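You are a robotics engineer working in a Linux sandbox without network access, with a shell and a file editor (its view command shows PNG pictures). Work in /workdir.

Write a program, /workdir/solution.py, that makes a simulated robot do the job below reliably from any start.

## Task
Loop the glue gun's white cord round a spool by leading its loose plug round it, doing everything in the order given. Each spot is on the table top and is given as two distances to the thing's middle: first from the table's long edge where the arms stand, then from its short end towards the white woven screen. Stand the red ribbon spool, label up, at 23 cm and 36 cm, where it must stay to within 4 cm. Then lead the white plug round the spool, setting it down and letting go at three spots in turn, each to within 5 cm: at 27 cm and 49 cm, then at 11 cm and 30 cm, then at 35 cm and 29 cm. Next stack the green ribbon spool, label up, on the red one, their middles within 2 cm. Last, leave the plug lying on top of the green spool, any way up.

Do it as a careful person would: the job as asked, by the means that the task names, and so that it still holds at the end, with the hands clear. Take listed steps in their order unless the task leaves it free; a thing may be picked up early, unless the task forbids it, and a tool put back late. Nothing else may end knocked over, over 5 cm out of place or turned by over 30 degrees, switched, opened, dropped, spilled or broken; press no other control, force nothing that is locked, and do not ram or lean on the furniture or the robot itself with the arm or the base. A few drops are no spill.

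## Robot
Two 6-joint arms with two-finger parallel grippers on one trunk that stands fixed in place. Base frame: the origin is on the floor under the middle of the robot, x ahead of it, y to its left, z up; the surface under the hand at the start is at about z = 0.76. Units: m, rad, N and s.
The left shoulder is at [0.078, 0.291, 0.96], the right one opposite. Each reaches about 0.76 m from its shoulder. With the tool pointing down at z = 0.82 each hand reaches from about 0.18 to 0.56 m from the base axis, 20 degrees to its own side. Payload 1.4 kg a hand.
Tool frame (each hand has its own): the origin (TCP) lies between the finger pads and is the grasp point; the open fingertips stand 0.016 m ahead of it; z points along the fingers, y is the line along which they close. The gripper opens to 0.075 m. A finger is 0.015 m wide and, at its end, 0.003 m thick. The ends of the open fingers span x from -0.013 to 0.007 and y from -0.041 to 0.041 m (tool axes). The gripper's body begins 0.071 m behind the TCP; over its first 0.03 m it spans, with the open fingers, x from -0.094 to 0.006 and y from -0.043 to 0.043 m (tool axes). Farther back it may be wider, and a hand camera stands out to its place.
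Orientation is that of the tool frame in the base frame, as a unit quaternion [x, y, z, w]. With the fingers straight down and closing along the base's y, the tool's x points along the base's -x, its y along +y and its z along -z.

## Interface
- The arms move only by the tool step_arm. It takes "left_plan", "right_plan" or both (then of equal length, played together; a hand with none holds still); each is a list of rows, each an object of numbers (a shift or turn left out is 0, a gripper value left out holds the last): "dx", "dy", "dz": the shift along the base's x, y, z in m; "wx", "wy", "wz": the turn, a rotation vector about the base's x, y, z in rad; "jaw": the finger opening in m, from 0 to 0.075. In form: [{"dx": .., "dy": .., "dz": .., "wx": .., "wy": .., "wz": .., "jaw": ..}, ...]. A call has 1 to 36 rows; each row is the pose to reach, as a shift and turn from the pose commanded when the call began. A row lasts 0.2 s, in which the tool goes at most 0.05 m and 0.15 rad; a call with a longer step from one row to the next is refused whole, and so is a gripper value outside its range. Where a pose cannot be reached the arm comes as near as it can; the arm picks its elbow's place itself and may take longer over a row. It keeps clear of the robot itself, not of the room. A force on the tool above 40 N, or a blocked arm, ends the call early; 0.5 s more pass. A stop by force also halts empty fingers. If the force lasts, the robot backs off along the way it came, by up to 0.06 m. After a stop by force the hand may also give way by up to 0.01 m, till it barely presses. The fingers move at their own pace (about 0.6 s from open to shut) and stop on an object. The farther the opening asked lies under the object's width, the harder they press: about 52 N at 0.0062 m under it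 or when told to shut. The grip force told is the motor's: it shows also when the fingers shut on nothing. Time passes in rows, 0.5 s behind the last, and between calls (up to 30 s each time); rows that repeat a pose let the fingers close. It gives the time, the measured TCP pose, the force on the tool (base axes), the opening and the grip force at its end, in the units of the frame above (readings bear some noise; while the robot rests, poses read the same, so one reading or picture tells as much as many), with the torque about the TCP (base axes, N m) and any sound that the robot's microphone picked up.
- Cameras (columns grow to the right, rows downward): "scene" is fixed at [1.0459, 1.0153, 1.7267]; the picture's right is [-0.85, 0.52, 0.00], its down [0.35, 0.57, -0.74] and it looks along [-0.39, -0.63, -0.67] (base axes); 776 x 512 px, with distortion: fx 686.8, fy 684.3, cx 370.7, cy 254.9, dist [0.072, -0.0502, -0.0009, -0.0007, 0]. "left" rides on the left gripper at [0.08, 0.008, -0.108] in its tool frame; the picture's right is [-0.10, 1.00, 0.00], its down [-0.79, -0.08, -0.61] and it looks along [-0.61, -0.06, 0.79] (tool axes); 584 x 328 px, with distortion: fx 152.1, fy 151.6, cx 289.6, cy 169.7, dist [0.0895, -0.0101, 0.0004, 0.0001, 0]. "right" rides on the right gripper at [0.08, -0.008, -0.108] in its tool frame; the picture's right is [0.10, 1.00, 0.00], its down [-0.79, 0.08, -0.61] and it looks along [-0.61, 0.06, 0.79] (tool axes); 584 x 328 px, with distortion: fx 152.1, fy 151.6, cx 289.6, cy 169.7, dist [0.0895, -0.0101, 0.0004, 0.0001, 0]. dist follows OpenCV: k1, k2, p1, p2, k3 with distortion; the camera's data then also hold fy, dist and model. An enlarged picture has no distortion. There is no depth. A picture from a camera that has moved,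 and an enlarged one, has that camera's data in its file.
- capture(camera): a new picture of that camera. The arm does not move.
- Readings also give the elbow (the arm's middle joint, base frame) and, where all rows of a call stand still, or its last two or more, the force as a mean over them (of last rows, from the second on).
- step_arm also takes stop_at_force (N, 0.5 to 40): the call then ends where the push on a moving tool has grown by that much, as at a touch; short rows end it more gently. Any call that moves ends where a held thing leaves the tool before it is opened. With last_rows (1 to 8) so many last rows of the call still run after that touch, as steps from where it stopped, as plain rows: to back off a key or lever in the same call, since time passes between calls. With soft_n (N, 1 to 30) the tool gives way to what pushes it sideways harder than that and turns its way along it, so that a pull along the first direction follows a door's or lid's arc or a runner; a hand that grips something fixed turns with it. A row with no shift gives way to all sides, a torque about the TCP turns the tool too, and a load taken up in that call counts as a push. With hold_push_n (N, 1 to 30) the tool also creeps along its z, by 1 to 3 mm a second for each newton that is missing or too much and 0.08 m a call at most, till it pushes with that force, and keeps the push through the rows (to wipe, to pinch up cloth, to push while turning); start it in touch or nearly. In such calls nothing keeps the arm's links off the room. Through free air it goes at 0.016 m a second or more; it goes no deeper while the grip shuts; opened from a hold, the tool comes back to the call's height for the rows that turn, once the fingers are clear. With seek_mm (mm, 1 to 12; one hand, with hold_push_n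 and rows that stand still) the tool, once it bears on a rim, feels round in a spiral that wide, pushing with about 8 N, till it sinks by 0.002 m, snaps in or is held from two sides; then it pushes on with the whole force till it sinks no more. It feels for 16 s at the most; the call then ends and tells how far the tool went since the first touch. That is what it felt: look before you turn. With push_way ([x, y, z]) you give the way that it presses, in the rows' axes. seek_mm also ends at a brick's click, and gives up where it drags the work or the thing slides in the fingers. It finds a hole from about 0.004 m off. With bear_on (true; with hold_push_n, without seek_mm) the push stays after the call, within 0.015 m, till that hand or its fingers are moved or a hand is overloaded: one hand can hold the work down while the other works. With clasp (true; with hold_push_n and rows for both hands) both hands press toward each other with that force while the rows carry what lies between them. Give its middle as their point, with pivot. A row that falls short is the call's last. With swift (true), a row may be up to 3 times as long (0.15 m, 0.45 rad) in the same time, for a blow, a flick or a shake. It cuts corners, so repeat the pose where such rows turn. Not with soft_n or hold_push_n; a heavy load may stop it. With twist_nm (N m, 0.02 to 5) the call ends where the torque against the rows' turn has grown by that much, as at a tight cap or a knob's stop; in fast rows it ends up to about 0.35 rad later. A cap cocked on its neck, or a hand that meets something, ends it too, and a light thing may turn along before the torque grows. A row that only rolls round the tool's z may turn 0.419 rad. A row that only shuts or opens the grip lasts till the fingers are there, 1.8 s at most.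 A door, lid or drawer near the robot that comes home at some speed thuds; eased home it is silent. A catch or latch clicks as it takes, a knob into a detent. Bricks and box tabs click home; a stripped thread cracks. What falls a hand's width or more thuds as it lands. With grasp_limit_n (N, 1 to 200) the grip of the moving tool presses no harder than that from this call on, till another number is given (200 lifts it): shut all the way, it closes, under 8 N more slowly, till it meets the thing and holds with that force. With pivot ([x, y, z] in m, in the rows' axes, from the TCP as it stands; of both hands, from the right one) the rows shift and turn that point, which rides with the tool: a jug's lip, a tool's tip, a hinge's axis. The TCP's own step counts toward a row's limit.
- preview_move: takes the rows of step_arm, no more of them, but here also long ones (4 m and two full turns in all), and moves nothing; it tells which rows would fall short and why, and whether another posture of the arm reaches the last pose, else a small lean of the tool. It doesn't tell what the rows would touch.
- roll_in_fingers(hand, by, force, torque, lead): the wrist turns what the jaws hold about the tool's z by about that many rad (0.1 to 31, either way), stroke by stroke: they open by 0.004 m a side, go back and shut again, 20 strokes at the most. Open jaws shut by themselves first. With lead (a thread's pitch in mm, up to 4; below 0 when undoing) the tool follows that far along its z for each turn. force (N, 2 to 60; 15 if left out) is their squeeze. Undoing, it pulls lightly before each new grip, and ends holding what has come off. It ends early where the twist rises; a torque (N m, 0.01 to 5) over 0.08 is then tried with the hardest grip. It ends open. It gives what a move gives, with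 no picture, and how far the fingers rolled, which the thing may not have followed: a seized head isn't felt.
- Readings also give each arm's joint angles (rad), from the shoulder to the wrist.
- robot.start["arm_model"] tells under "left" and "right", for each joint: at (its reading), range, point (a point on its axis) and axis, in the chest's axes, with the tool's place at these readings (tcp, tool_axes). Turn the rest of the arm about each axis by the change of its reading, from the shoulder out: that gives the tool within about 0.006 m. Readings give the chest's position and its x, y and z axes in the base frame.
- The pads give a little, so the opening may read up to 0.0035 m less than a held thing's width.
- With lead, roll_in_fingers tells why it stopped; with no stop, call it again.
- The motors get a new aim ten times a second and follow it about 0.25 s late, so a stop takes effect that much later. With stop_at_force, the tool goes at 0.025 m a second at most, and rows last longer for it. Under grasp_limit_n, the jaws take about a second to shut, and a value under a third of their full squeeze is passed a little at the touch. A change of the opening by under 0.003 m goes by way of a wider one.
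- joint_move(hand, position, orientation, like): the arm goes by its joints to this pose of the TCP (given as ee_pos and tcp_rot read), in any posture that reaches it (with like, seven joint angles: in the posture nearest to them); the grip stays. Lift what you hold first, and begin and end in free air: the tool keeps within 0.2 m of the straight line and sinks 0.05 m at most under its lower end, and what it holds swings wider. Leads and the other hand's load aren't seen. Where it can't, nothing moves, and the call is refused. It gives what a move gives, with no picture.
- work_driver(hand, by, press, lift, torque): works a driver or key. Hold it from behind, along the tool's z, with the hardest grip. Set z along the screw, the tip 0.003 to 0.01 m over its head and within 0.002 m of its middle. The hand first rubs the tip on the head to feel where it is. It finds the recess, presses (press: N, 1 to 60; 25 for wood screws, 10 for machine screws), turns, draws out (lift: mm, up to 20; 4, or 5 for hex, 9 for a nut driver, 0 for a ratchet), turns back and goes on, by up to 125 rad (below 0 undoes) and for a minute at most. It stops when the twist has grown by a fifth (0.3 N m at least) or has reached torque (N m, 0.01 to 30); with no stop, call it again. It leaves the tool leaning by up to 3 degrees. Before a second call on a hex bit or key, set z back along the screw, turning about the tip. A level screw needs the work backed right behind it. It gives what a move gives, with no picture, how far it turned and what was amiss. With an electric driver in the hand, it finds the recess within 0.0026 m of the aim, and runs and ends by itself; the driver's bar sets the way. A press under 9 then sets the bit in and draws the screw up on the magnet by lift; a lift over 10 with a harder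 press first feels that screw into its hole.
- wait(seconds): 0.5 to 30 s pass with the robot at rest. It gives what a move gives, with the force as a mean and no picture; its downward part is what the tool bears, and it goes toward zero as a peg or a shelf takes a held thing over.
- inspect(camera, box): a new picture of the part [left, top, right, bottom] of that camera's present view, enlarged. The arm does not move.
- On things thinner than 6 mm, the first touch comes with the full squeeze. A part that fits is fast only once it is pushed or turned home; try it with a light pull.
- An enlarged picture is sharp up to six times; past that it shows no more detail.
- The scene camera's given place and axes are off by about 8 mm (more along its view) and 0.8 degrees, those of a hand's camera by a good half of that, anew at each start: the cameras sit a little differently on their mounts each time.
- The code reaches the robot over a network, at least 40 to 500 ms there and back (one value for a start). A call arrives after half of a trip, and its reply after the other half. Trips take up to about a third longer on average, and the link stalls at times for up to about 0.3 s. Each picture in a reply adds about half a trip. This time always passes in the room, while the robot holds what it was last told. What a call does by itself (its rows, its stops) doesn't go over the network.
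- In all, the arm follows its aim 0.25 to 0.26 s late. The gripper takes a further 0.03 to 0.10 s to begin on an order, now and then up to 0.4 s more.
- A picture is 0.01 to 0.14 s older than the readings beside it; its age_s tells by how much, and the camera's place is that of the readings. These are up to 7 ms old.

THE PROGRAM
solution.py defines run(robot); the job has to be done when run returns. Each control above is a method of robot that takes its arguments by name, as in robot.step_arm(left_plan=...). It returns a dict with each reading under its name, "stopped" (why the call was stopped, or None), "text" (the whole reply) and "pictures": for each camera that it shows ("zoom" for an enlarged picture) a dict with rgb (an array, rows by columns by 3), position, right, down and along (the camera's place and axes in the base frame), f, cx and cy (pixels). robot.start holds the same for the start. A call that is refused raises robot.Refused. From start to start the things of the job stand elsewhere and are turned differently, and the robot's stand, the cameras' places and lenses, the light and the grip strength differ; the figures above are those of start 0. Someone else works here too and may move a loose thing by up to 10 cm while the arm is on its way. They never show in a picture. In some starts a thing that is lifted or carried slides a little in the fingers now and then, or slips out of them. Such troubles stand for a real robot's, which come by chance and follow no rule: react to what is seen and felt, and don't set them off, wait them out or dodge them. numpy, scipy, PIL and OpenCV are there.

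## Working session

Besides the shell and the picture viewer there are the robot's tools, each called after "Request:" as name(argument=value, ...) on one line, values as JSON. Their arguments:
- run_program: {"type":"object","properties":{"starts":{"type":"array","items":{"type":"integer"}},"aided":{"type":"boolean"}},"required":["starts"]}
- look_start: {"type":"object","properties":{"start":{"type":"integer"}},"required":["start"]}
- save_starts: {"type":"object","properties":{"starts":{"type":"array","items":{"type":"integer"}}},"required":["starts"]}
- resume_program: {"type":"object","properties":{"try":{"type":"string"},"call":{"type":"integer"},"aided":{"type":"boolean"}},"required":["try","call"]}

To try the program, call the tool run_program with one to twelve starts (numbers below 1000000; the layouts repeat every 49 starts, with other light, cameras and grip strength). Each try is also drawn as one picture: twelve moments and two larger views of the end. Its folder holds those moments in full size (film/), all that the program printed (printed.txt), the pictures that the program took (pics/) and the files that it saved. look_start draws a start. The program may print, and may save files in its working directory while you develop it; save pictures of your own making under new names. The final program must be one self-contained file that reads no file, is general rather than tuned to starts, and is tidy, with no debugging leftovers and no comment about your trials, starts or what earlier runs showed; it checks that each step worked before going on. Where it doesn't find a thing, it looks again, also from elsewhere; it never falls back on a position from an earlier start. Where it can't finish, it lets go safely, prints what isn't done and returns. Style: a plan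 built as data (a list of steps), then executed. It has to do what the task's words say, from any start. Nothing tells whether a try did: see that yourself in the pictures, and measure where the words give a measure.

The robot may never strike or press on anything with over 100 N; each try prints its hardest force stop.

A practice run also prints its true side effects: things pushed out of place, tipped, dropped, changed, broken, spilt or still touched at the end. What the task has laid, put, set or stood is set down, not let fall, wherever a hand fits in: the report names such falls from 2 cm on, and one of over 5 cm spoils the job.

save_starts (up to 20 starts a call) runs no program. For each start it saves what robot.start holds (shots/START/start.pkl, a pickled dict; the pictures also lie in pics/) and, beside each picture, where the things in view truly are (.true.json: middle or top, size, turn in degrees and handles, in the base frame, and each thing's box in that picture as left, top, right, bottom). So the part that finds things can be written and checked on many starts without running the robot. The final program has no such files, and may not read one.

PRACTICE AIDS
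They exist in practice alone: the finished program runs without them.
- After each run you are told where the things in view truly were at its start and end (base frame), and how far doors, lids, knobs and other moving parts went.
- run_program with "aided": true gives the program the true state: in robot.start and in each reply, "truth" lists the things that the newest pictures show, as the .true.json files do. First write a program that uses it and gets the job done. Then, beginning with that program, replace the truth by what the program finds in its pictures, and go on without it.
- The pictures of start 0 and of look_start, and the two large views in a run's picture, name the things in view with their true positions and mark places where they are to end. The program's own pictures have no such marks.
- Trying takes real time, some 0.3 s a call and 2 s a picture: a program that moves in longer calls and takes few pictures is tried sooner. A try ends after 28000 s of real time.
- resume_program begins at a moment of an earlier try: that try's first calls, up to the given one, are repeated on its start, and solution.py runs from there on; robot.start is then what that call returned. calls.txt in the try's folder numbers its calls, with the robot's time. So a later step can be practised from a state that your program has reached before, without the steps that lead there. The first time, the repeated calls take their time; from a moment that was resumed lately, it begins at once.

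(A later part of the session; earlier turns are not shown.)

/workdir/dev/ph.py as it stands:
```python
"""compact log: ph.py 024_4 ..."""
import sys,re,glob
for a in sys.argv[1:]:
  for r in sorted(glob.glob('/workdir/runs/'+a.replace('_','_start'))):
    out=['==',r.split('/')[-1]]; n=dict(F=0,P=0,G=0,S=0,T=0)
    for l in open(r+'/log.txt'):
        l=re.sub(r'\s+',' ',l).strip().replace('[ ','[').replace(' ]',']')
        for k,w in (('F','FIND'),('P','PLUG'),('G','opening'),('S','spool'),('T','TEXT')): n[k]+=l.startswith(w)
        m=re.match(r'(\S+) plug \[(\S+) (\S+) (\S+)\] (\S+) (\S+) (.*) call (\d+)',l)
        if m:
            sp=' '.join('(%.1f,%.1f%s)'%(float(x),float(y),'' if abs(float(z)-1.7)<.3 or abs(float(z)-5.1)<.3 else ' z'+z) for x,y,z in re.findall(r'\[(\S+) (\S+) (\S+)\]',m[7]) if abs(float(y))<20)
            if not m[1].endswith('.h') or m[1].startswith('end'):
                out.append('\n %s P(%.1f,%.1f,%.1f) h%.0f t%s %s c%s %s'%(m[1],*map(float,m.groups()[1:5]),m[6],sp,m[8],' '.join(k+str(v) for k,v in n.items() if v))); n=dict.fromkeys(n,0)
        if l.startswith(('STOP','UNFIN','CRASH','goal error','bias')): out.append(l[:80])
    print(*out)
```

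Request:
run_program(starts=[1025,1027,997,5000,7777,12345,23456,34567,45678,67890,78901,89012], aided=true)

```text
start 1025: the program ran to its end; ended at 639 s after 357 calls; force stops 0; side effects: none; picture: runs/033_start1025/film.png
truly, at the start (base frame, m): ribbon spool middle [0.455, -0.03, 0.777], turned 78.0 degrees; craft table far end top [0.55, 0.28, 0.76], turned 0.0 degrees; glue gun plug middle [0.61, -0.012, 0.78], turned -23.0 degrees; craft table top [0.66, -0.45, 0.76], turned 0.0 degrees; ribbon spool middle [0.308, -0.087, 0.777], turned -103.0 degrees; small wooden block middle [0.33, -0.28, 0.765], turned 0.0 degrees; small wooden block middle [0.25, -0.28, 0.765], turned 0.0 degrees; small wooden block middle [0.41, -0.28, 0.765], turned 0.0 degrees; craft adhesive tube middle [0.52, -0.18, 0.771], turned 90.0 degrees; small wooden block middle [0.45, -0.36, 0.765], turned 0.0 degrees; adhesive tube cap middle [0.582, -0.18, 0.779], turned 90.0 degrees; wooden plaque middle [0.55, -0.28, 0.767], turned 0.0 degrees; candle holder middle [0.318, -0.456, 0.822], turned 0.0 degrees; round glass plate middle [0.32, -0.46, 0.762], turned 0.0 degrees; square base board middle [0.545, -0.42, 0.766], turned 0.0 degrees
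truly, at the end (base frame, m): ribbon spool middle [0.417, 0.133, 0.777], turned 89.0 degrees; craft table far end top [0.55, 0.28, 0.76], turned 0.0 degrees; glue gun plug middle [0.442, 0.128, 0.842], turned -37.0 degrees; craft table top [0.66, -0.45, 0.76], turned 0.0 degrees; ribbon spool middle [0.418, 0.131, 0.811], turned -75.0 degrees; candle holder middle [0.318, -0.456, 0.822], turned 0.0 degrees; round glass plate middle [0.32, -0.46, 0.762], turned 0.0 degrees; small wooden block middle [0.25, -0.28, 0.765], turned 0.0 degrees; small wooden block middle [0.33, -0.28, 0.765], turned 0.0 degrees; small wooden block middle [0.45, -0.36, 0.765], turned 0.0 degrees; small wooden block middle [0.41, -0.28, 0.765], turned 0.0 degrees; wooden slat middle [0.237, -0.77, 0.773], turned 90.0 degrees; square base board middle [0.545, -0.42, 0.766], turned 0.0 degrees; wooden slat middle [0.286, -0.77, 0.773], turned 90.0 degrees; wooden slat middle [0.337, -0.77, 0.773], turned 90.0 degrees; paint brush middle [0.562, -0.55, 0.767], turned -17.0 degrees
truly, parts that move: glue gun stand turns from 0 (shut) to 120 (open) degrees: -0 at the start, -0 to -0 on the way, -0 at the end; loaded glue stick slides from 0 (shut) to 134 (open) mm: 0 at the start, 0 to 0 on the way, 0 at the end; glue gun trigger turns from 0 (shut) to 20 (open) degrees: -0 at the start, -0 to -0 on the way, -0 at the end; glue gun switch slides from 0 (shut) to 9 (open) mm: 9 at the start, 9 to 9 on the way, 9 at the end

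start 1027: the program ran to its end; ended at 618 s after 374 calls; force stops 0; side effects: none; picture: runs/033_start1027/film.png
truly, at the start (base frame, m): ribbon spool middle [0.496, -0.083, 0.777], turned -98.0 degrees; craft table far end top [0.6, 0.23, 0.76], turned 0.0 degrees; glue gun plug middle [0.591, -0.055, 0.78], turned -149.0 degrees; craft table top [0.71, -0.5, 0.76], turned 0.0 degrees; ribbon spool middle [0.35, -0.197, 0.777], turned -174.0 degrees; small wooden block middle [0.3, -0.33, 0.765], turned 0.0 degrees; small wooden block middle [0.38, -0.33, 0.765], turned 0.0 degrees; small wooden block middle [0.46, -0.33, 0.765], turned 0.0 degrees; craft adhesive tube middle [0.57, -0.23, 0.771], turned 90.0 degrees; candle holder middle [0.368, -0.506, 0.822], turned 0.0 degrees; small wooden block middle [0.5, -0.41, 0.765], turned 0.0 degrees; adhesive tube cap middle [0.632, -0.23, 0.779], turned 90.0 degrees; wooden plaque middle [0.6, -0.33, 0.767], turned 0.0 degrees; round glass plate middle [0.37, -0.51, 0.762], turned 0.0 degrees
truly, at the end (base frame, m): ribbon spool middle [0.477, 0.105, 0.777], turned -82.0 degrees; craft table far end top [0.6, 0.23, 0.76], turned 0.0 degrees; glue gun plug middle [0.48, 0.128, 0.846], turned -155.0 degrees; craft table top [0.71, -0.5, 0.76], turned 0.0 degrees; ribbon spool middle [0.479, 0.106, 0.811], turned -143.0 degrees; candle holder middle [0.368, -0.506, 0.822], turned 0.0 degrees; small wooden block middle [0.3, -0.33, 0.765], turned 0.0 degrees; round glass plate middle [0.37, -0.51, 0.762], turned 0.0 degrees; small wooden block middle [0.38, -0.33, 0.765], turned 0.0 degrees; small wooden block middle [0.46, -0.33, 0.765], turned 0.0 degrees; small wooden block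 middle [0.5, -0.41, 0.765], turned 0.0 degrees; wooden slat middle [0.287, -0.82, 0.773], turned 90.0 degrees; front screen wing middle [0.044, 0.812, 0.847], turned to 0.0 degrees (shut 0.0, open 80.0); wooden slat middle [0.336, -0.82, 0.773], turned 90.0 degrees; square base board middle [0.595, -0.47, 0.766], turned 0.0 degrees
truly, parts that move: front screen wing turns from 0 (shut) to 80 (open) degrees: 0 at the start, 0 to 0 on the way, 0 at the end; loaded glue stick slides from 0 (shut) to 134 (open) mm: 0 at the start, 0 to 0 on the way, 0 at the end; glue gun stand turns from 0 (shut) to 120 (open) degrees: -0 at the start, -0 to -0 on the way, -0 at the end; glue gun trigger turns from 0 (shut) to 20 (open) degrees: -0 at the start, -0 to -0 on the way, -0 at the end

start 997: the program ran to its end; ended at 680 s after 416 calls; force stops 0; side effects: none; picture: runs/033_start997/film.png
truly, at the start (base frame, m): ribbon spool middle [0.541, -0.031, 0.777], turned -70.0 degrees; craft table far end top [0.6, 0.23, 0.76], turned 0.0 degrees; glue gun plug middle [0.725, -0.005, 0.78], turned -110.0 degrees; craft table top [0.71, -0.5, 0.76], turned 0.0 degrees; ribbon spool middle [0.439, -0.094, 0.777], turned -90.0 degrees; small wooden block middle [0.3, -0.33, 0.765], turned 0.0 degrees; small wooden block middle [0.38, -0.33, 0.765], turned 0.0 degrees; small wooden block middle [0.46, -0.33, 0.765], turned 0.0 degrees; craft adhesive tube middle [0.57, -0.23, 0.771], turned 90.0 degrees; adhesive tube cap middle [0.632, -0.23, 0.779], turned 90.0 degrees; small wooden block middle [0.5, -0.41, 0.765], turned 0.0 degrees; wooden plaque middle [0.6, -0.33, 0.767], turned 0.0 degrees; candle holder middle [0.368, -0.506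, 0.822], turned 0.0 degrees; round glass plate middle [0.37, -0.51, 0.762], turned 0.0 degrees
truly, at the end (base frame, m): ribbon spool middle [0.472, 0.086, 0.777], turned -55.0 degrees; craft table far end top [0.6, 0.23, 0.76], turned 0.0 degrees; glue gun plug middle [0.47, 0.082, 0.844], turned -2.0 degrees; craft table top [0.71, -0.5, 0.76], turned 0.0 degrees; ribbon spool middle [0.476, 0.083, 0.811], turned -63.0 degrees; candle holder middle [0.368, -0.506, 0.822], turned 0.0 degrees; small wooden block middle [0.3, -0.33, 0.765], turned 0.0 degrees; round glass plate middle [0.37, -0.51, 0.762], turned 0.0 degrees; small wooden block middle [0.38, -0.33, 0.765], turned 0.0 degrees; small wooden block middle [0.46, -0.33, 0.765], turned 0.0 degrees; small wooden block middle [0.5, -0.41, 0.765], turned 0.0 degrees; front screen wing middle [0.044, 0.812, 0.847], turned to 0.0 degrees (shut 0.0, open 80.0); wooden slat middle [0.287, -0.82, 0.773], turned 90.0 degrees; wooden slat middle [0.336, -0.82, 0.773], turned 90.0 degrees; square base board middle [0.595, -0.47, 0.766], turned 0.0 degrees
truly, parts that move: front screen wing turns from 0 (shut) to 80 (open) degrees: 0 at the start, 0 to 0 on the way, 0 at the end; glue gun stand turns from 0 (shut) to 120 (open) degrees: -0 at the start, -0 to -0 on the way, -0 at the end; glue gun trigger turns from 0 (shut) to 20 (open) degrees: -0 at the start, -0 to -0 on the way, -0 at the end; loaded glue stick slides from 0 (shut) to 134 (open) mm: 0 at the start, 0 to 0 on the way, 0 at the end

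start 5000: the program ran to its end; ended at 611 s after 402 calls; force stops 0; side effects: none; picture: runs/033_start5000/film.png
truly, at the start (base frame, m): ribbon spool middle [0.496, -0.04, 0.777], turned -137.0 degrees; craft table far end top [0.6, 0.23, 0.76], turned 0.0 degrees; glue gun plug middle [0.708, -0.009, 0.78], turned -27.0 degrees; craft table top [0.71, -0.5, 0.76], turned 0.0 degrees; ribbon spool middle [0.321, -0.125, 0.777], turned -177.0 degrees; small wooden block middle [0.3, -0.33, 0.765], turned 0.0 degrees; small wooden block middle [0.38, -0.33, 0.765], turned 0.0 degrees; small wooden block middle [0.46, -0.33, 0.765], turned 0.0 degrees; craft adhesive tube middle [0.57, -0.23, 0.771], turned 90.0 degrees; adhesive tube cap middle [0.632, -0.23, 0.779], turned 90.0 degrees; small wooden block middle [0.5, -0.41, 0.765], turned 0.0 degrees; wooden plaque middle [0.6, -0.33, 0.767], turned 0.0 degrees; candle holder middle [0.368, -0.506, 0.822], turned 0.0 degrees; round glass plate middle [0.37, -0.51, 0.762], turned 0.0 degrees
truly, at the end (base frame, m): ribbon spool middle [0.475, 0.09, 0.777], turned -124.0 degrees; craft table far end top [0.6, 0.23, 0.76], turned 0.0 degrees; glue gun plug middle [0.471, 0.092, 0.844], turned -16.0 degrees; craft table top [0.71, -0.5, 0.76], turned 0.0 degrees; ribbon spool middle [0.478, 0.086, 0.811], turned -155.0 degrees; candle holder middle [0.368, -0.506, 0.822], turned 0.0 degrees; small wooden block middle [0.3, -0.33, 0.765], turned 0.0 degrees; round glass plate middle [0.37, -0.51, 0.762], turned 0.0 degrees; small wooden block middle [0.38, -0.33, 0.765], turned 0.0 degrees; small wooden block middle [0.46, -0.33, 0.765], turned 0.0 degrees; small wooden block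 middle [0.5, -0.41, 0.765], turned 0.0 degrees; front screen wing middle [0.044, 0.812, 0.847], turned to 0.0 degrees (shut 0.0, open 80.0); wooden slat middle [0.287, -0.82, 0.773], turned 90.0 degrees; square base board middle [0.595, -0.47, 0.766], turned 0.0 degrees; wooden slat middle [0.336, -0.82, 0.773], turned 90.0 degrees
truly, parts that move: front screen wing turns from 0 (shut) to 80 (open) degrees: 0 at the start, 0 to 0 on the way, 0 at the end; glue gun stand turns from 0 (shut) to 120 (open) degrees: -0 at the start, -0 to -0 on the way, -0 at the end; glue gun trigger turns from 0 (shut) to 20 (open) degrees: -0 at the start, -0 to -0 on the way, -0 at the end; loaded glue stick slides from 0 (shut) to 134 (open) mm: 0 at the start, 0 to 0 on the way, 0 at the end

start 7777: the program ran to its end; ended at 673 s after 381 calls; force stops 0; side effects: none; picture: runs/033_start7777/film.png
truly, at the start (base frame, m): ribbon spool middle [0.608, -0.104, 0.777], turned 130.0 degrees; craft table far end top [0.6, 0.23, 0.76], turned 0.0 degrees; glue gun plug middle [0.704, -0.02, 0.78], turned -109.0 degrees; craft table top [0.71, -0.5, 0.76], turned 0.0 degrees; ribbon spool middle [0.397, -0.202, 0.777], turned -167.0 degrees; candle holder middle [0.368, -0.506, 0.822], turned 0.0 degrees; round glass plate middle [0.37, -0.51, 0.762], turned 0.0 degrees; small wooden block middle [0.3, -0.33, 0.765], turned 0.0 degrees; small wooden block middle [0.38, -0.33, 0.765], turned 0.0 degrees; small wooden block middle [0.46, -0.33, 0.765], turned 0.0 degrees; small wooden block middle [0.5, -0.41, 0.765], turned 0.0 degrees; square base board middle [0.595, -0.47, 0.766], turned 0.0 degrees; wooden slat middle [0.287, -0.82, 0.773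], turned 90.0 degrees; wooden slat middle [0.336, -0.82, 0.773], turned 90.0 degrees; wooden slat middle [0.387, -0.82, 0.773], turned 90.0 degrees; wooden plaque middle [0.6, -0.33, 0.767], turned 0.0 degrees
truly, at the end (base frame, m): ribbon spool middle [0.475, 0.089, 0.777], turned 166.0 degrees; craft table far end top [0.6, 0.23, 0.76], turned 0.0 degrees; glue gun plug middle [0.489, 0.081, 0.842], turned -108.0 degrees; craft table top [0.71, -0.5, 0.76], turned 0.0 degrees; ribbon spool middle [0.479, 0.087, 0.811], turned -129.0 degrees; candle holder middle [0.368, -0.506, 0.822], turned 0.0 degrees; small wooden block middle [0.3, -0.33, 0.765], turned 0.0 degrees; round glass plate middle [0.37, -0.51, 0.762], turned 0.0 degrees; small wooden block middle [0.38, -0.33, 0.765], turned 0.0 degrees; small wooden block middle [0.46, -0.33, 0.765], turned 0.0 degrees; small wooden block middle [0.5, -0.41, 0.765], turned 0.0 degrees; front screen wing middle [0.044, 0.812, 0.847], turned to 0.0 degrees (shut 0.0, open 80.0); wooden slat middle [0.287, -0.82, 0.773], turned 90.0 degrees; square base board middle [0.595, -0.47, 0.766], turned 0.0 degrees; wooden slat middle [0.336, -0.82, 0.773], turned 90.0 degrees
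truly, parts that move: glue gun stand turns from 0 (shut) to 120 (open) degrees: -0 at the start, -0 to -0 on the way, -0 at the end; glue gun trigger turns from 0 (shut) to 20 (open) degrees: -0 at the start, -0 to -0 on the way, -0 at the end; loaded glue stick slides from 0 (shut) to 134 (open) mm: 0 at the start, 0 to 0 on the way, 0 at the end; front screen wing turns from 0 (shut) to 80 (open) degrees: 0 at the start, 0 to 0 on the way, 0 at the end

start 12345: the program ran to its end; ended at 842 s after 575 calls; force stops 0; side effects: none; picture: runs/033_start12345/film.png
truly, at the start (base frame, m): ribbon spool middle [0.454, -0.065, 0.777], turned 169.0 degrees; craft table far end top [0.55, 0.23, 0.76], turned 0.0 degrees; glue gun plug middle [0.539, -0.005, 0.78], turned -172.0 degrees; craft table top [0.66, -0.5, 0.76], turned 0.0 degrees; ribbon spool middle [0.369, -0.222, 0.777], turned 136.0 degrees; small wooden block middle [0.33, -0.33, 0.765], turned 0.0 degrees; small wooden block middle [0.41, -0.33, 0.765], turned 0.0 degrees; small wooden block middle [0.25, -0.33, 0.765], turned 0.0 degrees; craft adhesive tube middle [0.52, -0.23, 0.771], turned 90.0 degrees; small wooden block middle [0.45, -0.41, 0.765], turned 0.0 degrees; adhesive tube cap middle [0.582, -0.23, 0.779], turned 90.0 degrees; wooden plaque middle [0.55, -0.33, 0.767], turned 0.0 degrees; candle holder middle [0.318, -0.506, 0.822], turned 0.0 degrees; round glass plate middle [0.32, -0.51, 0.762], turned 0.0 degrees; square base board middle [0.545, -0.47, 0.766], turned 0.0 degrees; wooden slat middle [0.723, -0.13, 0.773], turned 90.0 degrees
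truly, at the end (base frame, m): ribbon spool middle [0.389, 0.04, 0.777], turned -111.0 degrees; craft table far end top [0.55, 0.23, 0.76], turned 0.0 degrees; glue gun plug middle [0.559, 0.164, 0.777], turned 150.0 degrees; craft table top [0.66, -0.5, 0.76], turned 0.0 degrees; ribbon spool middle [0.433, 0.085, 0.794], turned 173.0 degrees; candle holder middle [0.318, -0.506, 0.822], turned 0.0 degrees; round glass plate middle [0.32, -0.51, 0.762], turned 0.0 degrees; small wooden block middle [0.25, -0.33, 0.765], turned 0.0 degrees; small wooden block middle [0.33, -0.33, 0.765], turned 0.0 degrees; small wooden block middle [0.41, -0.33, 0.765], turned 0.0 degrees; small wooden block middle [0.45, -0.41, 0.765], turned 0.0 degrees; square base board middle [0.545, -0.47, 0.766], turned 0.0 degrees; wooden plaque middle [0.55, -0.33, 0.767], turned 0.0 degrees; wooden slat middle [0.237, -0.82, 0.773], turned 90.0 degrees; wooden slat middle [0.286, -0.82, 0.773], turned 90.0 degrees; craft adhesive tube middle [0.52, -0.23, 0.771], turned 90.0 degrees
truly, parts that move: front screen wing turns from 0 (shut) to 80 (open) degrees: 0 at the start, 0 to 0 on the way, 0 at the end; glue gun stand turns from 0 (shut) to 120 (open) degrees: -0 at the start, -0 to -0 on the way, -0 at the end; glue gun trigger turns from 0 (shut) to 20 (open) degrees: -0 at the start, -0 to -0 on the way, -0 at the end; loaded glue stick slides from 0 (shut) to 134 (open) mm: 0 at the start, 0 to 0 on the way, 0 at the end; glue gun switch slides from 0 (shut) to 9 (open) mm: 9 at the start, 9 to 9 on the way, 9 at the end
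UNFINISHED the green spool would not stand in its place

start 23456: the program ran to its end; ended at 624 s after 370 calls; force stops 0; side effects: none; picture: runs/033_start23456/film.png
truly, at the start (base frame, m): ribbon spool middle [0.518, -0.003, 0.777], turned 0.0 degrees; craft table far end top [0.6, 0.28, 0.76], turned 0.0 degrees; glue gun plug middle [0.624, 0.032, 0.78], turned 19.0 degrees; craft table top [0.71, -0.45, 0.76], turned 0.0 degrees; ribbon spool middle [0.404, -0.16, 0.777], turned 166.0 degrees; small wooden block middle [0.3, -0.28, 0.765], turned 0.0 degrees; small wooden block middle [0.38, -0.28, 0.765], turned 0.0 degrees; small wooden block middle [0.46, -0.28, 0.765], turned 0.0 degrees; craft adhesive tube middle [0.57, -0.18, 0.771], turned 90.0 degrees; adhesive tube cap middle [0.632, -0.18, 0.779], turned 90.0 degrees; small wooden block middle [0.5, -0.36, 0.765], turned 0.0 degrees; wooden plaque middle [0.6, -0.28, 0.767], turned 0.0 degrees; candle holder middle [0.368, -0.456, 0.822], turned 0.0 degrees; round glass plate middle [0.37, -0.46, 0.762], turned 0.0 degrees
truly, at the end (base frame, m): ribbon spool middle [0.479, 0.126, 0.777], turned 10.0 degrees; craft table far end top [0.6, 0.28, 0.76], turned 0.0 degrees; glue gun plug middle [0.477, 0.138, 0.843], turned -1.0 degrees; craft table top [0.71, -0.45, 0.76], turned 0.0 degrees; ribbon spool middle [0.482, 0.128, 0.811], turned -131.0 degrees; candle holder middle [0.368, -0.456, 0.822], turned 0.0 degrees; round glass plate middle [0.37, -0.46, 0.762], turned 0.0 degrees; small wooden block middle [0.3, -0.28, 0.765], turned 0.0 degrees; small wooden block middle [0.38, -0.28, 0.765], turned 0.0 degrees; small wooden block middle [0.46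, -0.28, 0.765], turned 0.0 degrees; small wooden block middle [0.5, -0.36, 0.765], turned 0.0 degrees; wooden slat middle [0.287, -0.77, 0.773], turned 90.0 degrees; wooden slat middle [0.336, -0.77, 0.773], turned 90.0 degrees; wooden slat middle [0.387, -0.77, 0.773], turned 90.0 degrees; square base board middle [0.595, -0.42, 0.766], turned 0.0 degrees
truly, parts that move: loaded glue stick slides from 0 (shut) to 134 (open) mm: 0 at the start, 0 to 0 on the way, 0 at the end; glue gun stand turns from 0 (shut) to 120 (open) degrees: -0 at the start, -0 to -0 on the way, -0 at the end; glue gun trigger turns from 0 (shut) to 20 (open) degrees: -0 at the start, -0 to -0 on the way, -0 at the end; glue gun switch slides from 0 (shut) to 9 (open) mm: 9 at the start, 9 to 9 on the way, 9 at the end

start 34567: the program ran to its end; ended at 641 s after 378 calls; force stops 0; side effects: none; picture: runs/033_start34567/film.png
truly, at the start (base frame, m): ribbon spool middle [0.491, -0.063, 0.777], turned 71.0 degrees; craft table far end top [0.5, 0.23, 0.76], turned 0.0 degrees; glue gun plug middle [0.577, -0.016, 0.78], turned 112.0 degrees; craft table top [0.61, -0.5, 0.76], turned 0.0 degrees; ribbon spool middle [0.311, -0.229, 0.777], turned 146.0 degrees; craft adhesive tube middle [0.47, -0.23, 0.771], turned 90.0 degrees; small wooden block middle [0.36, -0.33, 0.765], turned 0.0 degrees; small wooden block middle [0.28, -0.33, 0.765], turned 0.0 degrees; adhesive tube cap middle [0.532, -0.23, 0.779], turned 90.0 degrees; wooden plaque middle [0.5, -0.33, 0.767], turned 0.0 degrees; small wooden block middle [0.2, -0.33, 0.765], turned 0.0 degrees; small wooden block middle [0.4, -0.41, 0.765], turned 0.0 degrees; candle holder middle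 [0.268, -0.506, 0.822], turned 0.0 degrees; square base board middle [0.495, -0.47, 0.766], turned 0.0 degrees; wooden slat middle [0.673, -0.13, 0.773], turned 90.0 degrees; round glass plate middle [0.27, -0.51, 0.762], turned 0.0 degrees
truly, at the end (base frame, m): ribbon spool middle [0.382, 0.088, 0.777], turned 80.0 degrees; craft table far end top [0.5, 0.23, 0.76], turned 0.0 degrees; glue gun plug middle [0.385, 0.099, 0.846], turned 111.0 degrees; craft table top [0.61, -0.5, 0.76], turned 0.0 degrees; ribbon spool middle [0.382, 0.09, 0.811], turned 164.0 degrees; candle holder middle [0.268, -0.506, 0.822], turned 0.0 degrees; round glass plate middle [0.27, -0.51, 0.762], turned 0.0 degrees; small wooden block middle [0.2, -0.33, 0.765], turned 0.0 degrees; small wooden block middle [0.28, -0.33, 0.765], turned 0.0 degrees; small wooden block middle [0.36, -0.33, 0.765], turned 0.0 degrees; small wooden block middle [0.4, -0.41, 0.765], turned 0.0 degrees; square base board middle [0.495, -0.47, 0.766], turned 0.0 degrees; wooden plaque middle [0.5, -0.33, 0.767], turned 0.0 degrees; craft adhesive tube middle [0.47, -0.23, 0.771], turned 90.0 degrees; paint brush middle [0.512, -0.6, 0.767], turned -17.0 degrees; stir stick middle [0.488, -0.678, 0.761], turned 14.0 degrees
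truly, parts that move: glue gun stand turns from 0 (shut) to 120 (open) degrees: -0 at the start, -0 to -0 on the way, -0 at the end; glue gun trigger turns from 0 (shut) to 20 (open) degrees: -0 at the start, -0 to -0 on the way, -0 at the end; loaded glue stick slides from 0 (shut) to 134 (open) mm: 0 at the start, 0 to 0 on the way, 0 at the end; glue gun switch slides from 0 (shut) to 9 (open) mm: 9 at the start, 9 to 9 on the way, 9 at the end

start 45678: the program ran to its end; ended at 658 s after 397 calls; force stops 0; side effects: none; picture: runs/033_start45678/film.png
truly, at the start (base frame, m): ribbon spool middle [0.467, -0.124, 0.777], turned 130.0 degrees; craft table far end top [0.5, 0.18, 0.76], turned 0.0 degrees; glue gun plug middle [0.614, -0.102, 0.78], turned -78.0 degrees; craft table top [0.61, -0.55, 0.76], turned 0.0 degrees; ribbon spool middle [0.331, -0.146, 0.777], turned 69.0 degrees; craft adhesive tube middle [0.47, -0.28, 0.771], turned 90.0 degrees; small wooden block middle [0.36, -0.38, 0.765], turned 0.0 degrees; small wooden block middle [0.28, -0.38, 0.765], turned 0.0 degrees; adhesive tube cap middle [0.532, -0.28, 0.779], turned 90.0 degrees; small wooden block middle [0.2, -0.38, 0.765], turned 0.0 degrees; wooden plaque middle [0.5, -0.38, 0.767], turned 0.0 degrees; small wooden block middle [0.4, -0.46, 0.765], turned 0.0 degrees; candle holder middle [0.268, -0.556, 0.822], turned 0.0 degrees; wooden slat middle [0.673, -0.18, 0.773], turned 90.0 degrees; square base board middle [0.495, -0.52, 0.766], turned 0.0 degrees; round glass plate middle [0.27, -0.56, 0.762], turned 0.0 degrees
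truly, at the end (base frame, m): ribbon spool middle [0.391, 0.027, 0.777], turned -172.0 degrees; craft table far end top [0.5, 0.18, 0.76], turned 0.0 degrees; glue gun plug middle [0.394, 0.02, 0.847], turned -54.0 degrees; craft table top [0.61, -0.55, 0.76], turned 0.0 degrees; ribbon spool middle [0.388, 0.029, 0.811], turned 99.0 degrees; candle holder middle [0.268, -0.556, 0.822], turned 0.0 degrees; small wooden block middle [0.2, -0.38, 0.765], turned 0.0 degrees; small wooden block middle [0.28, -0.38, 0.765], turned 0.0 degrees; round glass plate middle [0.27, -0.56, 0.762], turned 0.0 degrees; small wooden block middle [0.36, -0.38, 0.765], turned 0.0 degrees; small wooden block middle [0.4, -0.46, 0.765], turned 0.0 degrees; square base board middle [0.495, -0.52, 0.766], turned 0.0 degrees; wooden plaque middle [0.5, -0.38, 0.767], turned 0.0 degrees; craft adhesive tube middle [0.47, -0.28, 0.771], turned 90.0 degrees; adhesive tube cap middle [0.532, -0.28, 0.779], turned 90.0 degrees; paint brush middle [0.512, -0.65, 0.767], turned -17.0 degrees
truly, parts that move: glue gun stand turns from 0 (shut) to 120 (open) degrees: -0 at the start, -0 to -0 on the way, -0 at the end; glue gun trigger turns from 0 (shut) to 20 (open) degrees: -0 at the start, -0 to -0 on the way, -0 at the end; loaded glue stick slides from 0 (shut) to 134 (open) mm: 0 at the start, 0 to 0 on the way, 0 at the end; glue gun switch slides from 0 (shut) to 9 (open) mm: 9 at the start, 9 to 9 on the way, 9 at the end; front screen wing turns from 0 (shut) to 80 (open) degrees: 0 at the start, 0 to 0 on the way, 0 at the end

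start 67890: the program ran to its end; ended at 648 s after 384 calls; force stops 0; side effects: none; picture: runs/033_start67890/film.png
truly, at the start (base frame, m): ribbon spool middle [0.59, -0.093, 0.777], turned 81.0 degrees; craft table far end top [0.6, 0.28, 0.76], turned 0.0 degrees; glue gun plug middle [0.7, 0.026, 0.779], turned 140.0 degrees; craft table top [0.71, -0.45, 0.76], turned 0.0 degrees; ribbon spool middle [0.363, -0.173, 0.777], turned -176.0 degrees; candle holder middle [0.368, -0.456, 0.822], turned 0.0 degrees; round glass plate middle [0.37, -0.46, 0.762], turned 0.0 degrees; small wooden block middle [0.3, -0.28, 0.765], turned 0.0 degrees; small wooden block middle [0.38, -0.28, 0.765], turned 0.0 degrees; small wooden block middle [0.5, -0.36, 0.765], turned 0.0 degrees; small wooden block middle [0.46, -0.28, 0.765], turned 0.0 degrees; wooden slat middle [0.287, -0.77, 0.773], turned 90.0 degrees; wooden slat middle [0.336, -0.77, 0.773], turned 90.0 degrees; wooden slat middle [0.387, -0.77, 0.773], turned 90.0 degrees; square base board middle [0.595, -0.42, 0.766], turned 0.0 degrees; paint brush middle [0.612, -0.55, 0.767], turned -17.0 degrees
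truly, at the end (base frame, m): ribbon spool middle [0.481, 0.135, 0.777], turned 106.0 degrees; craft table far end top [0.6, 0.28, 0.76], turned 0.0 degrees; glue gun plug middle [0.499, 0.138, 0.848], turned 148.0 degrees; craft table top [0.71, -0.45, 0.76], turned 0.0 degrees; ribbon spool middle [0.482, 0.132, 0.811], turned -141.0 degrees; candle holder middle [0.368, -0.456, 0.822], turned 0.0 degrees; round glass plate middle [0.37, -0.46, 0.762], turned 0.0 degrees; small wooden block middle [0.3, -0.28, 0.765], turned 0.0 degrees; small wooden block middle [0.38, -0.28, 0.765], turned 0.0 degrees; small wooden block middle [0.5, -0.36, 0.765], turned 0.0 degrees; small wooden block middle [0.46, -0.28, 0.765], turned 0.0 degrees; wooden slat middle [0.287, -0.77, 0.773], turned 90.0 degrees; wooden slat middle [0.336, -0.77, 0.773], turned 90.0 degrees; wooden slat middle [0.387, -0.77, 0.773], turned 90.0 degrees; square base board middle [0.595, -0.42, 0.766], turned 0.0 degrees
truly, parts that move: glue gun stand turns from 0 (shut) to 120 (open) degrees: -0 at the start, -0 to -0 on the way, -0 at the end; loaded glue stick slides from 0 (shut) to 134 (open) mm: 0 at the start, 0 to 0 on the way, 0 at the end; glue gun trigger turns from 0 (shut) to 20 (open) degrees: -0 at the start, -0 to -0 on the way, -0 at the end

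start 78901: the program ran to its end; ended at 717 s after 404 calls; force stops 0; side effects: none; picture: runs/033_start78901/film.png
truly, at the start (base frame, m): ribbon spool middle [0.509, -0.083, 0.777], turned -88.0 degrees; craft table far end top [0.6, 0.18, 0.76], turned 0.0 degrees; glue gun plug middle [0.611, -0.067, 0.78], turned 5.0 degrees; craft table top [0.71, -0.55, 0.76], turned 0.0 degrees; ribbon spool middle [0.34, -0.191, 0.777], turned -47.0 degrees; small wooden block middle [0.3, -0.38, 0.765], turned 0.0 degrees; small wooden block middle [0.38, -0.38, 0.765], turned 0.0 degrees; small wooden block middle [0.46, -0.38, 0.765], turned 0.0 degrees; craft adhesive tube middle [0.57, -0.28, 0.771], turned 90.0 degrees; adhesive tube cap middle [0.632, -0.28, 0.779], turned 90.0 degrees; small wooden block middle [0.5, -0.46, 0.765], turned 0.0 degrees; wooden plaque middle [0.6, -0.38, 0.767], turned 0.0 degrees; candle holder middle [0.368, -0.556, 0.822], turned 0.0 degrees; round glass plate middle [0.37, -0.56, 0.762], turned 0.0 degrees
truly, at the end (base frame, m): ribbon spool middle [0.473, 0.047, 0.777], turned -74.0 degrees; craft table far end top [0.6, 0.18, 0.76], turned 0.0 degrees; glue gun plug middle [0.485, 0.05, 0.842], turned -27.0 degrees; craft table top [0.71, -0.55, 0.76], turned 0.0 degrees; ribbon spool middle [0.473, 0.043, 0.811], turned -18.0 degrees; candle holder middle [0.368, -0.556, 0.822], turned 0.0 degrees; small wooden block middle [0.3, -0.38, 0.765], turned 0.0 degrees; small wooden block middle [0.38, -0.38, 0.765], turned 0.0 degrees; round glass plate middle [0.37, -0.56, 0.762], turned 0.0 degrees; small wooden block middle [0.46, -0.38, 0.765], turned 0.0 degrees; small wooden block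 middle [0.5, -0.46, 0.765], turned 0.0 degrees; front screen wing middle [0.044, 0.762, 0.847], turned to 0.0 degrees (shut 0.0, open 80.0); square base board middle [0.595, -0.52, 0.766], turned 0.0 degrees
truly, parts that move: front screen wing turns from 0 (shut) to 80 (open) degrees: 0 at the start, 0 to 0 on the way, 0 at the end; glue gun stand turns from 0 (shut) to 120 (open) degrees: -0 at the start, -0 to -0 on the way, -0 at the end; glue gun trigger turns from 0 (shut) to 20 (open) degrees: -0 at the start, -0 to -0 on the way, -0 at the end; loaded glue stick slides from 0 (shut) to 134 (open) mm: 0 at the start, 0 to 0 on the way, 0 at the end; glue gun switch slides from 0 (shut) to 9 (open) mm: 9 at the start, 9 to 9 on the way, 9 at the end

start 89012: the program ran to its end; ended at 614 s after 395 calls; force stops 0; side effects: none; picture: runs/033_start89012/film.png
truly, at the start (base frame, m): ribbon spool middle [0.515, -0.092, 0.777], turned 104.0 degrees; craft table far end top [0.6, 0.23, 0.76], turned 0.0 degrees; glue gun plug middle [0.663, -0.013, 0.78], turned 166.0 degrees; craft table top [0.71, -0.5, 0.76], turned 0.0 degrees; ribbon spool middle [0.408, -0.154, 0.777], turned -139.0 degrees; candle holder middle [0.368, -0.506, 0.822], turned 0.0 degrees; round glass plate middle [0.37, -0.51, 0.762], turned 0.0 degrees; small wooden block middle [0.3, -0.33, 0.765], turned 0.0 degrees; small wooden block middle [0.38, -0.33, 0.765], turned 0.0 degrees; small wooden block middle [0.5, -0.41, 0.765], turned 0.0 degrees; small wooden block middle [0.46, -0.33, 0.765], turned 0.0 degrees; square base board middle [0.595, -0.47, 0.766], turned 0.0 degrees; wooden slat middle [0.336, -0.82, 0.773], turned 90.0 degrees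; wooden slat middle [0.287, -0.82, 0.773], turned 90.0 degrees; wooden slat middle [0.387, -0.82, 0.773], turned 90.0 degrees; paint brush middle [0.612, -0.6, 0.767], turned -17.0 degrees
truly, at the end (base frame, m): ribbon spool middle [0.483, 0.096, 0.777], turned 121.0 degrees; craft table far end top [0.6, 0.23, 0.76], turned 0.0 degrees; glue gun plug middle [0.479, 0.096, 0.844], turned 166.0 degrees; craft table top [0.71, -0.5, 0.76], turned 0.0 degrees; ribbon spool middle [0.488, 0.094, 0.811], turned -105.0 degrees; candle holder middle [0.368, -0.506, 0.822], turned 0.0 degrees; small wooden block middle [0.3, -0.33, 0.765], turned 0.0 degrees; round glass plate middle [0.37, -0.51, 0.762], turned 0.0 degrees; small wooden block middle [0.38, -0.33, 0.765], turned 0.0 degrees; small wooden block middle [0.46, -0.33, 0.765], turned 0.0 degrees; small wooden block middle [0.5, -0.41, 0.765], turned 0.0 degrees; front screen wing middle [0.044, 0.812, 0.847], turned to 0.0 degrees (shut 0.0, open 80.0); wooden slat middle [0.287, -0.82, 0.773], turned 90.0 degrees; square base board middle [0.595, -0.47, 0.766], turned 0.0 degrees; wooden slat middle [0.336, -0.82, 0.773], turned 90.0 degrees
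truly, parts that move: front screen wing turns from 0 (shut) to 80 (open) degrees: 0 at the start, 0 to 0 on the way, 0 at the end; glue gun stand turns from 0 (shut) to 120 (open) degrees: -0 at the start, -0 to -0 on the way, -0 at the end; loaded glue stick slides from 0 (shut) to 134 (open) mm: 0 at the start, 0 to 0 on the way, 0 at the end; glue gun trigger turns from 0 (shut) to 20 (open) degrees: -0 at the start, -0 to -0 on the way, -0 at the end
```

```bash
cd /workdir && python3 dev/ph.py '033_*' | grep -v "^ red\|^ stacked"
```

```text
== 033_start1025 goal error [-1.3 -0.1 0.] bias [-0.0003 -0.0088 0.] [0.0003 0.0088 0.] 
 s1 P(2.7,-13.4,2.0) h57 t11 (-1.0,-0.9) c168 F2 P2 G1 
 s2 P(-13.1,5.7,2.0) h47 t10 (-1.0,-0.9) c211 F1 P1 G1 
 s3 P(11.8,6.5,2.1) h33 t27 (-1.0,-0.9) c263 F2 P2 G1 
 end.h P(-1.9,-1.8,8.7) h33 t29 (-1.0,-0.9) (-0.7,-1.4) c335 G1 S1 
 end P(1.2,-1.2,8.2) h53 t50 (-1.3,-0.7) (-1.2,-0.9) c357 F2 P2 S3
== 033_start1027 goal error [-0.1 1.1 0.] bias [0. 0.0025 0.] [-0. -0.0025 0.] 
 s1 P(2.9,-11.9,2.0) h-52 t16 (-0.4,1.4) c187 F3 P3 G1 
 s2 P(-12.0,8.2,2.0) h-74 t14 (-0.4,1.4) c232 F1 P1 G1 
 s3 P(13.1,7.6,1.9) h-95 t54 (-0.4,1.4) c278 F1 P1 G1 
 end.h P(0.3,4.3,8.5) h-138 t88 (-0.3,1.5) (-0.1,1.6) c352 G1 S1 
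 end P(0.0,3.8,8.6) h-65 t30 (-0.3,1.5) (-0.1,1.6) c374 F2 P2 S3
== 033_start12345 goal error [-0.3 -0.6 0.] bias [-0.0016 0.0079 0.] [0.0016 -0.0079 0.] 
 s1 P(3.3,-15.7,2.0) h-75 t3 (-0.2,-1.3) c162 F2 P2 G1 
 s2 P(-13.0,5.4,1.7) h-108 t36 (2.9,-2.2) c210 F1 P1 G1 
 s3 P(12.9,7.4,1.7) h-120 t36 (2.9,-2.2) c264 F2 P2 G1 UNFINISHED the green spool would not stand in its place 
 end P(12.9,7.4,1.7) h-120 t36 (-4.1,-5.0) (0.3,-0.5 z3.4) c575 G5 S103
== 033_start23456 goal error [0. -0.3 0.] bias [-0.0026 -0.0081 0.] [0.0026 0.0081 0.] 
 s1 P(2.0,-15.4,2.0) h118 t3 (-0.1,-1.4) c175 F2 P2 G1 
 s2 P(-12.1,5.9,2.0) h97 t3 (-0.1,-1.4) c222 F1 P1 G1 
 s3 P(13.0,5.9,2.0) h109 t0 (-0.1,-1.4) c270 F1 P1 G1 
 end.h P(0.1,-0.7,8.9) h100 t3 (-0.1,-1.4) (0.3,-1.1) c348 G1 S1 
 end P(-0.3,-0.2,8.3) h89 t49 (-0.1,-1.4) (0.2,-1.2) c370 F2 P2 S3
== 033_start34567 goal error [0.2 0.4 0.] bias [0.002 -0.0109 0.] [-0.002 0.0109 0.] 
 s1 P(2.7,-13.2,2.0) h-148 t1 (0.5,-0.2) c164 F2 P2 G1 
 s2 P(-9.9,6.2,2.0) h-176 t1 (0.5,-0.2) c210 F1 P1 G1 
 s3 P(12.2,7.8,2.0) h166 t4 (-0.5,-1.5) c261 F2 P2 G1 
 end.h P(0.1,0.6,9.0) h-169 t15 (0.2,-0.2) (0.2,-0.0) c356 G1 S1 
 end P(0.5,0.9,8.6) h-159 t41 (0.2,-0.2) (0.2,-0.0) c378 F2 P2 S3
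== 033_start45678 goal error [0.4 -0.5 0.] bias [-0.0049 0.0035 0.] [0.0049 -0.0035 0.] 
 s1 P(8.0,-13.8,1.8) h47 t65 (1.2,-1.1) c165 F2 P2 G1 
 s2 P(-10.6,3.6,1.8) h89 t90 (1.2,-1.1) c210 F1 P1 G1 
 s3 P(11.1,8.5,1.5) h62 t90 (1.2,-1.1) c261 F2 P2 G1 
 end.h P(3.3,4.3,1.7) h28 t69 (1.2,-1.1) (0.9,-0.8) c320 G1 S1 STOP step_arm stopped in row 4 (left hand): the held thing left the tool; the co 
 end.h P(0.8,-1.6,8.8) h10 t51 (1.1,-1.3) (0.8,-1.1) c375 F3 P1 G1 S4 
 end P(1.4,-2.0,8.7) h36 t54 (1.1,-1.3) (0.8,-1.1) c397 F2 P2 S3
== 033_start5000 goal error [-0.4 -0.1 0.] bias [0.0003 -0.0013 0.] [-0.0003 0.0013 0.] 
 s1 P(4.0,-13.3,1.9) h62 t22 (-0.5,-0.0) c159 F2 P2 G1 
 s2 P(-13.1,6.4,1.9) h40 t21 (-0.5,-0.0) c206 F1 P1 G1 
 s3 P(13.3,6.7,2.0) h34 t32 (-0.5,-0.0) c260 F2 P2 G1 
 end.h P(-2.3,-2.6,8.1) h57 t26 (-0.5,-0.0) (-0.1,-0.4) c334 G1 S1 
 end.h P(-0.7,-0.3,8.8) h87 t9 (-0.5,-0.0) (-0.1,-0.4) c380 F2 P2 G1 S3 
 end P(-0.9,0.2,8.4) h74 t43 (-0.5,-0.0) (-0.2,-0.4) c402 F2 P2 S3
== 033_start67890 goal error [-0.3 -0.6 0.] bias [0.0026 0.0003 0.] [-0.0026 -0.0003 0.] 
 s1 P(3.2,-14.4,2.1) h-141 t45 (-0.2,-0.4) c179 F3 P3 G1 
 s2 P(-12.7,6.5,2.1) h-149 t46 (-0.2,-0.4) c229 F1 P1 G1 T1 
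 s3 P(13.2,6.7,2.1) h-154 t40 (-0.2,-0.4) c284 F2 P2 G1 
 end.h P(1.8,-0.2,8.8) h-157 t38 (0.1,-0.5) (0.2,-0.9) c362 G1 S1 
 end P(1.9,-0.2,8.8) h-122 t78 (0.1,-0.5) (0.2,-0.8) c384 F2 P1 S3
== 033_start7777 goal error [-0.5 0.3 0.] bias [0.0031 -0.0135 0.] [-0.0031 0.0135 0.] 
 s1 P(2.6,-13.2,2.0) h-3 t13 (-0.2,0.5) c158 F2 P2 G1 
 s2 P(-11.8,5.3,1.8) h-30 t28 (3.4,1.1) c210 F2 P2 G1 
 s3 P(13.0,6.3,1.9) h-35 t20 (3.4,1.1) c255 F1 P1 G1 
 end.h P(0.5,-0.7,8.3) h-21 t47 (-0.5,-0.1) (-0.1,-0.3) c359 G1 S1 
 end P(0.9,-0.9,8.2) h-18 t50 (-0.5,-0.1) (-0.1,-0.3) c381 F2 P2 S3
== 033_start78901 goal error [-0.4 0.5 0.] bias [-0.0038 0.009 0.] [0.0038 -0.009 0.] 
 s1 P(5.0,-11.8,2.0) h94 t0 (0.2,-0.4) c207 F3 P3 G2 
 s2 P(-13.2,4.4,2.1) h62 t4 (0.2,-0.4) c252 F1 P1 G1 
 s3 P(12.0,8.3,2.0) h41 t4 (-0.8,0.7) c307 F2 P2 G1 
 end.h P(-1.5,0.2,8.8) h52 t13 (-0.7,0.7) (-0.7,0.3) c382 G1 S1 
 end P(0.5,1.0,8.2) h63 t50 (-0.7,0.7) (-0.7,0.3) c404 F2 P2 S3
== 033_start89012 goal error [0. 0.6 0.] bias [0.0035 -0.0063 0.] [-0.0035 0.0063 0.] 
 s1 P(3.1,-13.2,2.0) h-102 t10 (0.2,0.7) c165 F2 P2 G1 
 s2 P(-12.3,6.7,2.0) h-124 t9 (0.2,0.7) c209 F1 P1 G1 
 s3 P(13.7,7.6,2.0) h-131 t11 (0.2,0.7) c264 F2 P2 G1 STOP step_arm stopped in row 8 (left hand): the held thing left the tool; the co 
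 end.h P(0.3,1.4,8.9) h-119 t13 (0.2,0.6) (0.8,0.4) c373 G1 S1 
 end P(-0.1,0.6,8.4) h-104 t40 (0.3,0.6) (0.8,0.4) c395 F2 P2 S3
== 033_start997 goal error [-0.8 0. 0.] bias [-0.0061 0.0077 0.] [0.0061 -0.0077 0.] 
 s1 P(2.6,-12.4,1.5) h49 t90 (-0.9,-0.3) c216 F3 P3 G2 
 s2 P(-14.0,6.4,1.6) h89 t90 (-0.9,-0.3) c261 F1 P1 G1 
 s3 P(10.9,8.7,1.5) h-130 t90 (-0.9,-0.3) c315 F2 P2 G1 
 end.h P(-1.1,-0.7,8.3) h-87 t90 (-0.8,-0.4) (-0.4,-0.7) c394 G1 S1 
 end P(-1.0,-0.8,8.4) h88 t90 (-0.8,-0.4) (-0.4,-0.7) c416 F2 P2 S3
```

```bash
cd /workdir && sed -n '/STEP stack/,$p' runs/033_start12345/log.txt | cut -c1-130 | grep -v "heights" | head -75
```

```text
STEP stack the green spool on the red one call 264
   spool red l [ 2.8 -2.3  2.5] 1.21 err [-0.1 -0.1 -0.9] i 56 call 267
   spool red l [ 2.8 -2.3  2.5] 1.23 err [-0.1 -0.1 -0.9] i 57 call 268
PLAN red left 0.0
   spool red l [ 3.1 -2.3  2.9] 1.22 err [ 0.2 -0.1 -0.5] i 58 call 270
   spool red l [ 3.3 -2.5  2.9] 1.21 err [ 0.4 -0.3 -0.5] i 59 call 273
  at [ 0.0012 -0.0002  0.0019] [-0.001  -0.0004  0.    ]
  opening 0.0691
  down -0.0055 -0.0108 r 0.4213 [11.7 -4.   0.7  2.2  3.2  2.4  5.7  3.2 -0.4  0.2]
   spool red l [-0.4 -0.5  2.8] 1.21 err [ 0.1 -0.2 -0.6] i 60 call 290
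   spool red l [-0.4 -0.5  2.8] 1.20 err [ 0.1 -0.2 -0.6] i 61 call 292
   spool green l [ 1.2 27.2  2.8] 1.23 err [ 0.2 -1.1 -0.6] i 62 call 295
   spool green l [ 1.3 27.2  2.8] 1.21 err [ 0.3 -1.1 -0.6] i 63 call 297
  at [0.0004 0.0014 0.0012] [-0.0001 -0.0003  0.    ]
  opening 0.0688
   spool red l [-0.3 -0.9  3.7] 1.27 err [ 0.2 -0.6  0.3] i 64 call 302
  down 0.0082 -0.013 r 0.4241 [14.7 -0.5  2.3  1.2  2.1  0.7  0.2]
   spool green l [-1.3 -0.2  6.2] 0.69 err [-1.1  0.5  1.2] i 65 call 314
   spool green l None 0.56 err i 66 call 317
   spool green l None 0.56 err i 66 call 317
   spool green l None 0.56 err i 68 call 319
   spool green l None 0.56 err i 68 call 319
   spool green l [-1.2 -0.1  6.2] 0.69 err [-1.   0.6  1.2] i 71 call 324
PLAN green left 0.0
   spool green l [-1.4 -0.1  6.2] 0.62 err [-1.2  0.6  1.2] i 72 call 326
   spool green l None 0.56 err i 73 call 330
   spool green l None 0.56 err i 73 call 330
   spool green l None 0.56 err i 75 call 332
   spool green l None 0.56 err i 75 call 332
   spool green l [-1.1 -0.1  6.2] 0.69 err [-0.9  0.6  1.2] i 78 call 336
PLAN green left 2.2918
   spool green l [-1.6 -0.4  5.8] 0.63 err [-1.4  0.3  0.8] i 79 call 339
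   spool green l None 0.56 err i 80 call 342
   spool green l None 0.56 err i 80 call 342
   spool green l None 0.56 err i 82 call 344
   spool green l None 0.56 err i 82 call 344
   spool green l [-1.2 -0.3  6.2] 0.69 err [-1.   0.4  1.2] i 85 call 349
PLAN green left 0.0
   spool green l [-1.   0.4  6.2] 0.67 err [-0.8  1.1  1.2] i 86 call 352
   spool green l [-0.8  0.5  5.9] 0.59 err [-0.6  1.2  0.9] i 87 call 355
   spool green l [0.7 1.  6.2] 0.59 err [0.9 1.7 1.2] i 88 call 358
   spool green l [-0.6  0.6  6.2] 0.67 err [-0.4  1.3  1.2] i 89 call 361
   spool green l [0.6 0.7 6. ] 0.60 err [0.8 1.4 1. ] i 90 call 365
   spool green l [-0.6  0.5  6. ] 0.67 err [-0.4  1.2  1. ] i 91 call 369
PLAN green left 0.0
   spool green l [-1.4 -1.   5.6] 0.69 err [-1.2 -0.3  0.6] i 92 call 372
   spool green l [-1.4 -1.2  5.1] 0.61 err [-1.2 -0.5  0.1] i 93 call 375
   spool green l [-1.4 -1.2  5.1] 0.60 err [-1.2 -0.5  0.1] i 94 call 377
  at [0.0016 0.0003 0.0008] [ 0.0012 -0.0002  0.    ]
  opening 0.0731
  down 0.0168 -0.016 r 0.3871 [16.8  8.   0.1 -0.1]
   spool green l [ 1.8 27.6  2.7] 1.23 err [ 0.  -1.2 -0.7] i 95 call 388
   spool red l [-5.2 -5.6  3.4] 1.35 err [-0.4  0.   0. ] i 96 call 391
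   spool red l [-5.2 -5.6  3.2] 1.21 err [-0.4  0.  -0.2] i 97 call 392
PLAN red left 0.0
   spool red l [-4.6 -5.4  2.8] 1.23 err [ 0.2  0.2 -0.6] i 98 call 395
   spool red l [-4.3 -5.4  2.9] 1.21 err [ 0.5  0.2 -0.5] i 99 call 398
   spool red l [-4.3 -5.5  2.9] 1.22 err [ 0.5  0.1 -0.5] i 100 call 400
  at [-0.0002  0.      0.    ] [-0.0035  0.0002  0.    ]
  opening 0.0688
  down -0.0056 -0.0134 r 0.423 [13.3  0.3  1.8  2.   3.6  4.4  4.   2.1  0.5  0.5]
   spool red l [-0.1 -0.9  2.8] 1.22 err [ 0.2 -0.1 -0.6] i 101 call 419
   spool red l [-0.2 -0.9  2.8] 1.21 err [ 0.1 -0.1 -0.6] i 102 call 421
   spool green l [ 7.7 27.3  2.7] 1.27 err [-0.4 -1.2 -0.7] i 103 call 424
   spool green l [ 8.6 27.3  2.1] 1.34 err [ 0.5 -1.2 -1.3] i 104 call 425
   spool red l [-0.5 -0.7  2.8] 1.23 err [-0.2  0.1 -0.6] i 105 call 428
   spool red l [-0.1 -0.8  2.6] 1.20 err [ 0.2  0.  -0.8] i 106 call 430
   spool green l [ 8.5 27.4  2.9] 1.22 err [ 0.4 -1.1 -0.5] i 107 call 433
   spool green l [ 8.5 27.5  3. ] 1.20 err [ 0.4 -1.  -0.4] i 108 call 436
   spool green l [ 8.4 27.7  3. ] 1.19 err [ 0.3 -0.8 -0.4] i 109 call 441
   spool green l [ 8.5 27.7  3. ] 1.20 err [ 0.4 -0.8 -0.4] i 110 call 443
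  at [ 0.0041  0.002  -0.0003] [-0.0026  0.0002  0.    ]
  opening 0.0691
   spool red l [-0.2 -1.4  3.5] 1.26 err [ 0.1 -0.6  0.1] i 111 call 449
  down 0.003 -0.012 r 0.4301 [12.9 -2.1  1.7  2.6  0.8  4.5 -0.5  0.8]
```

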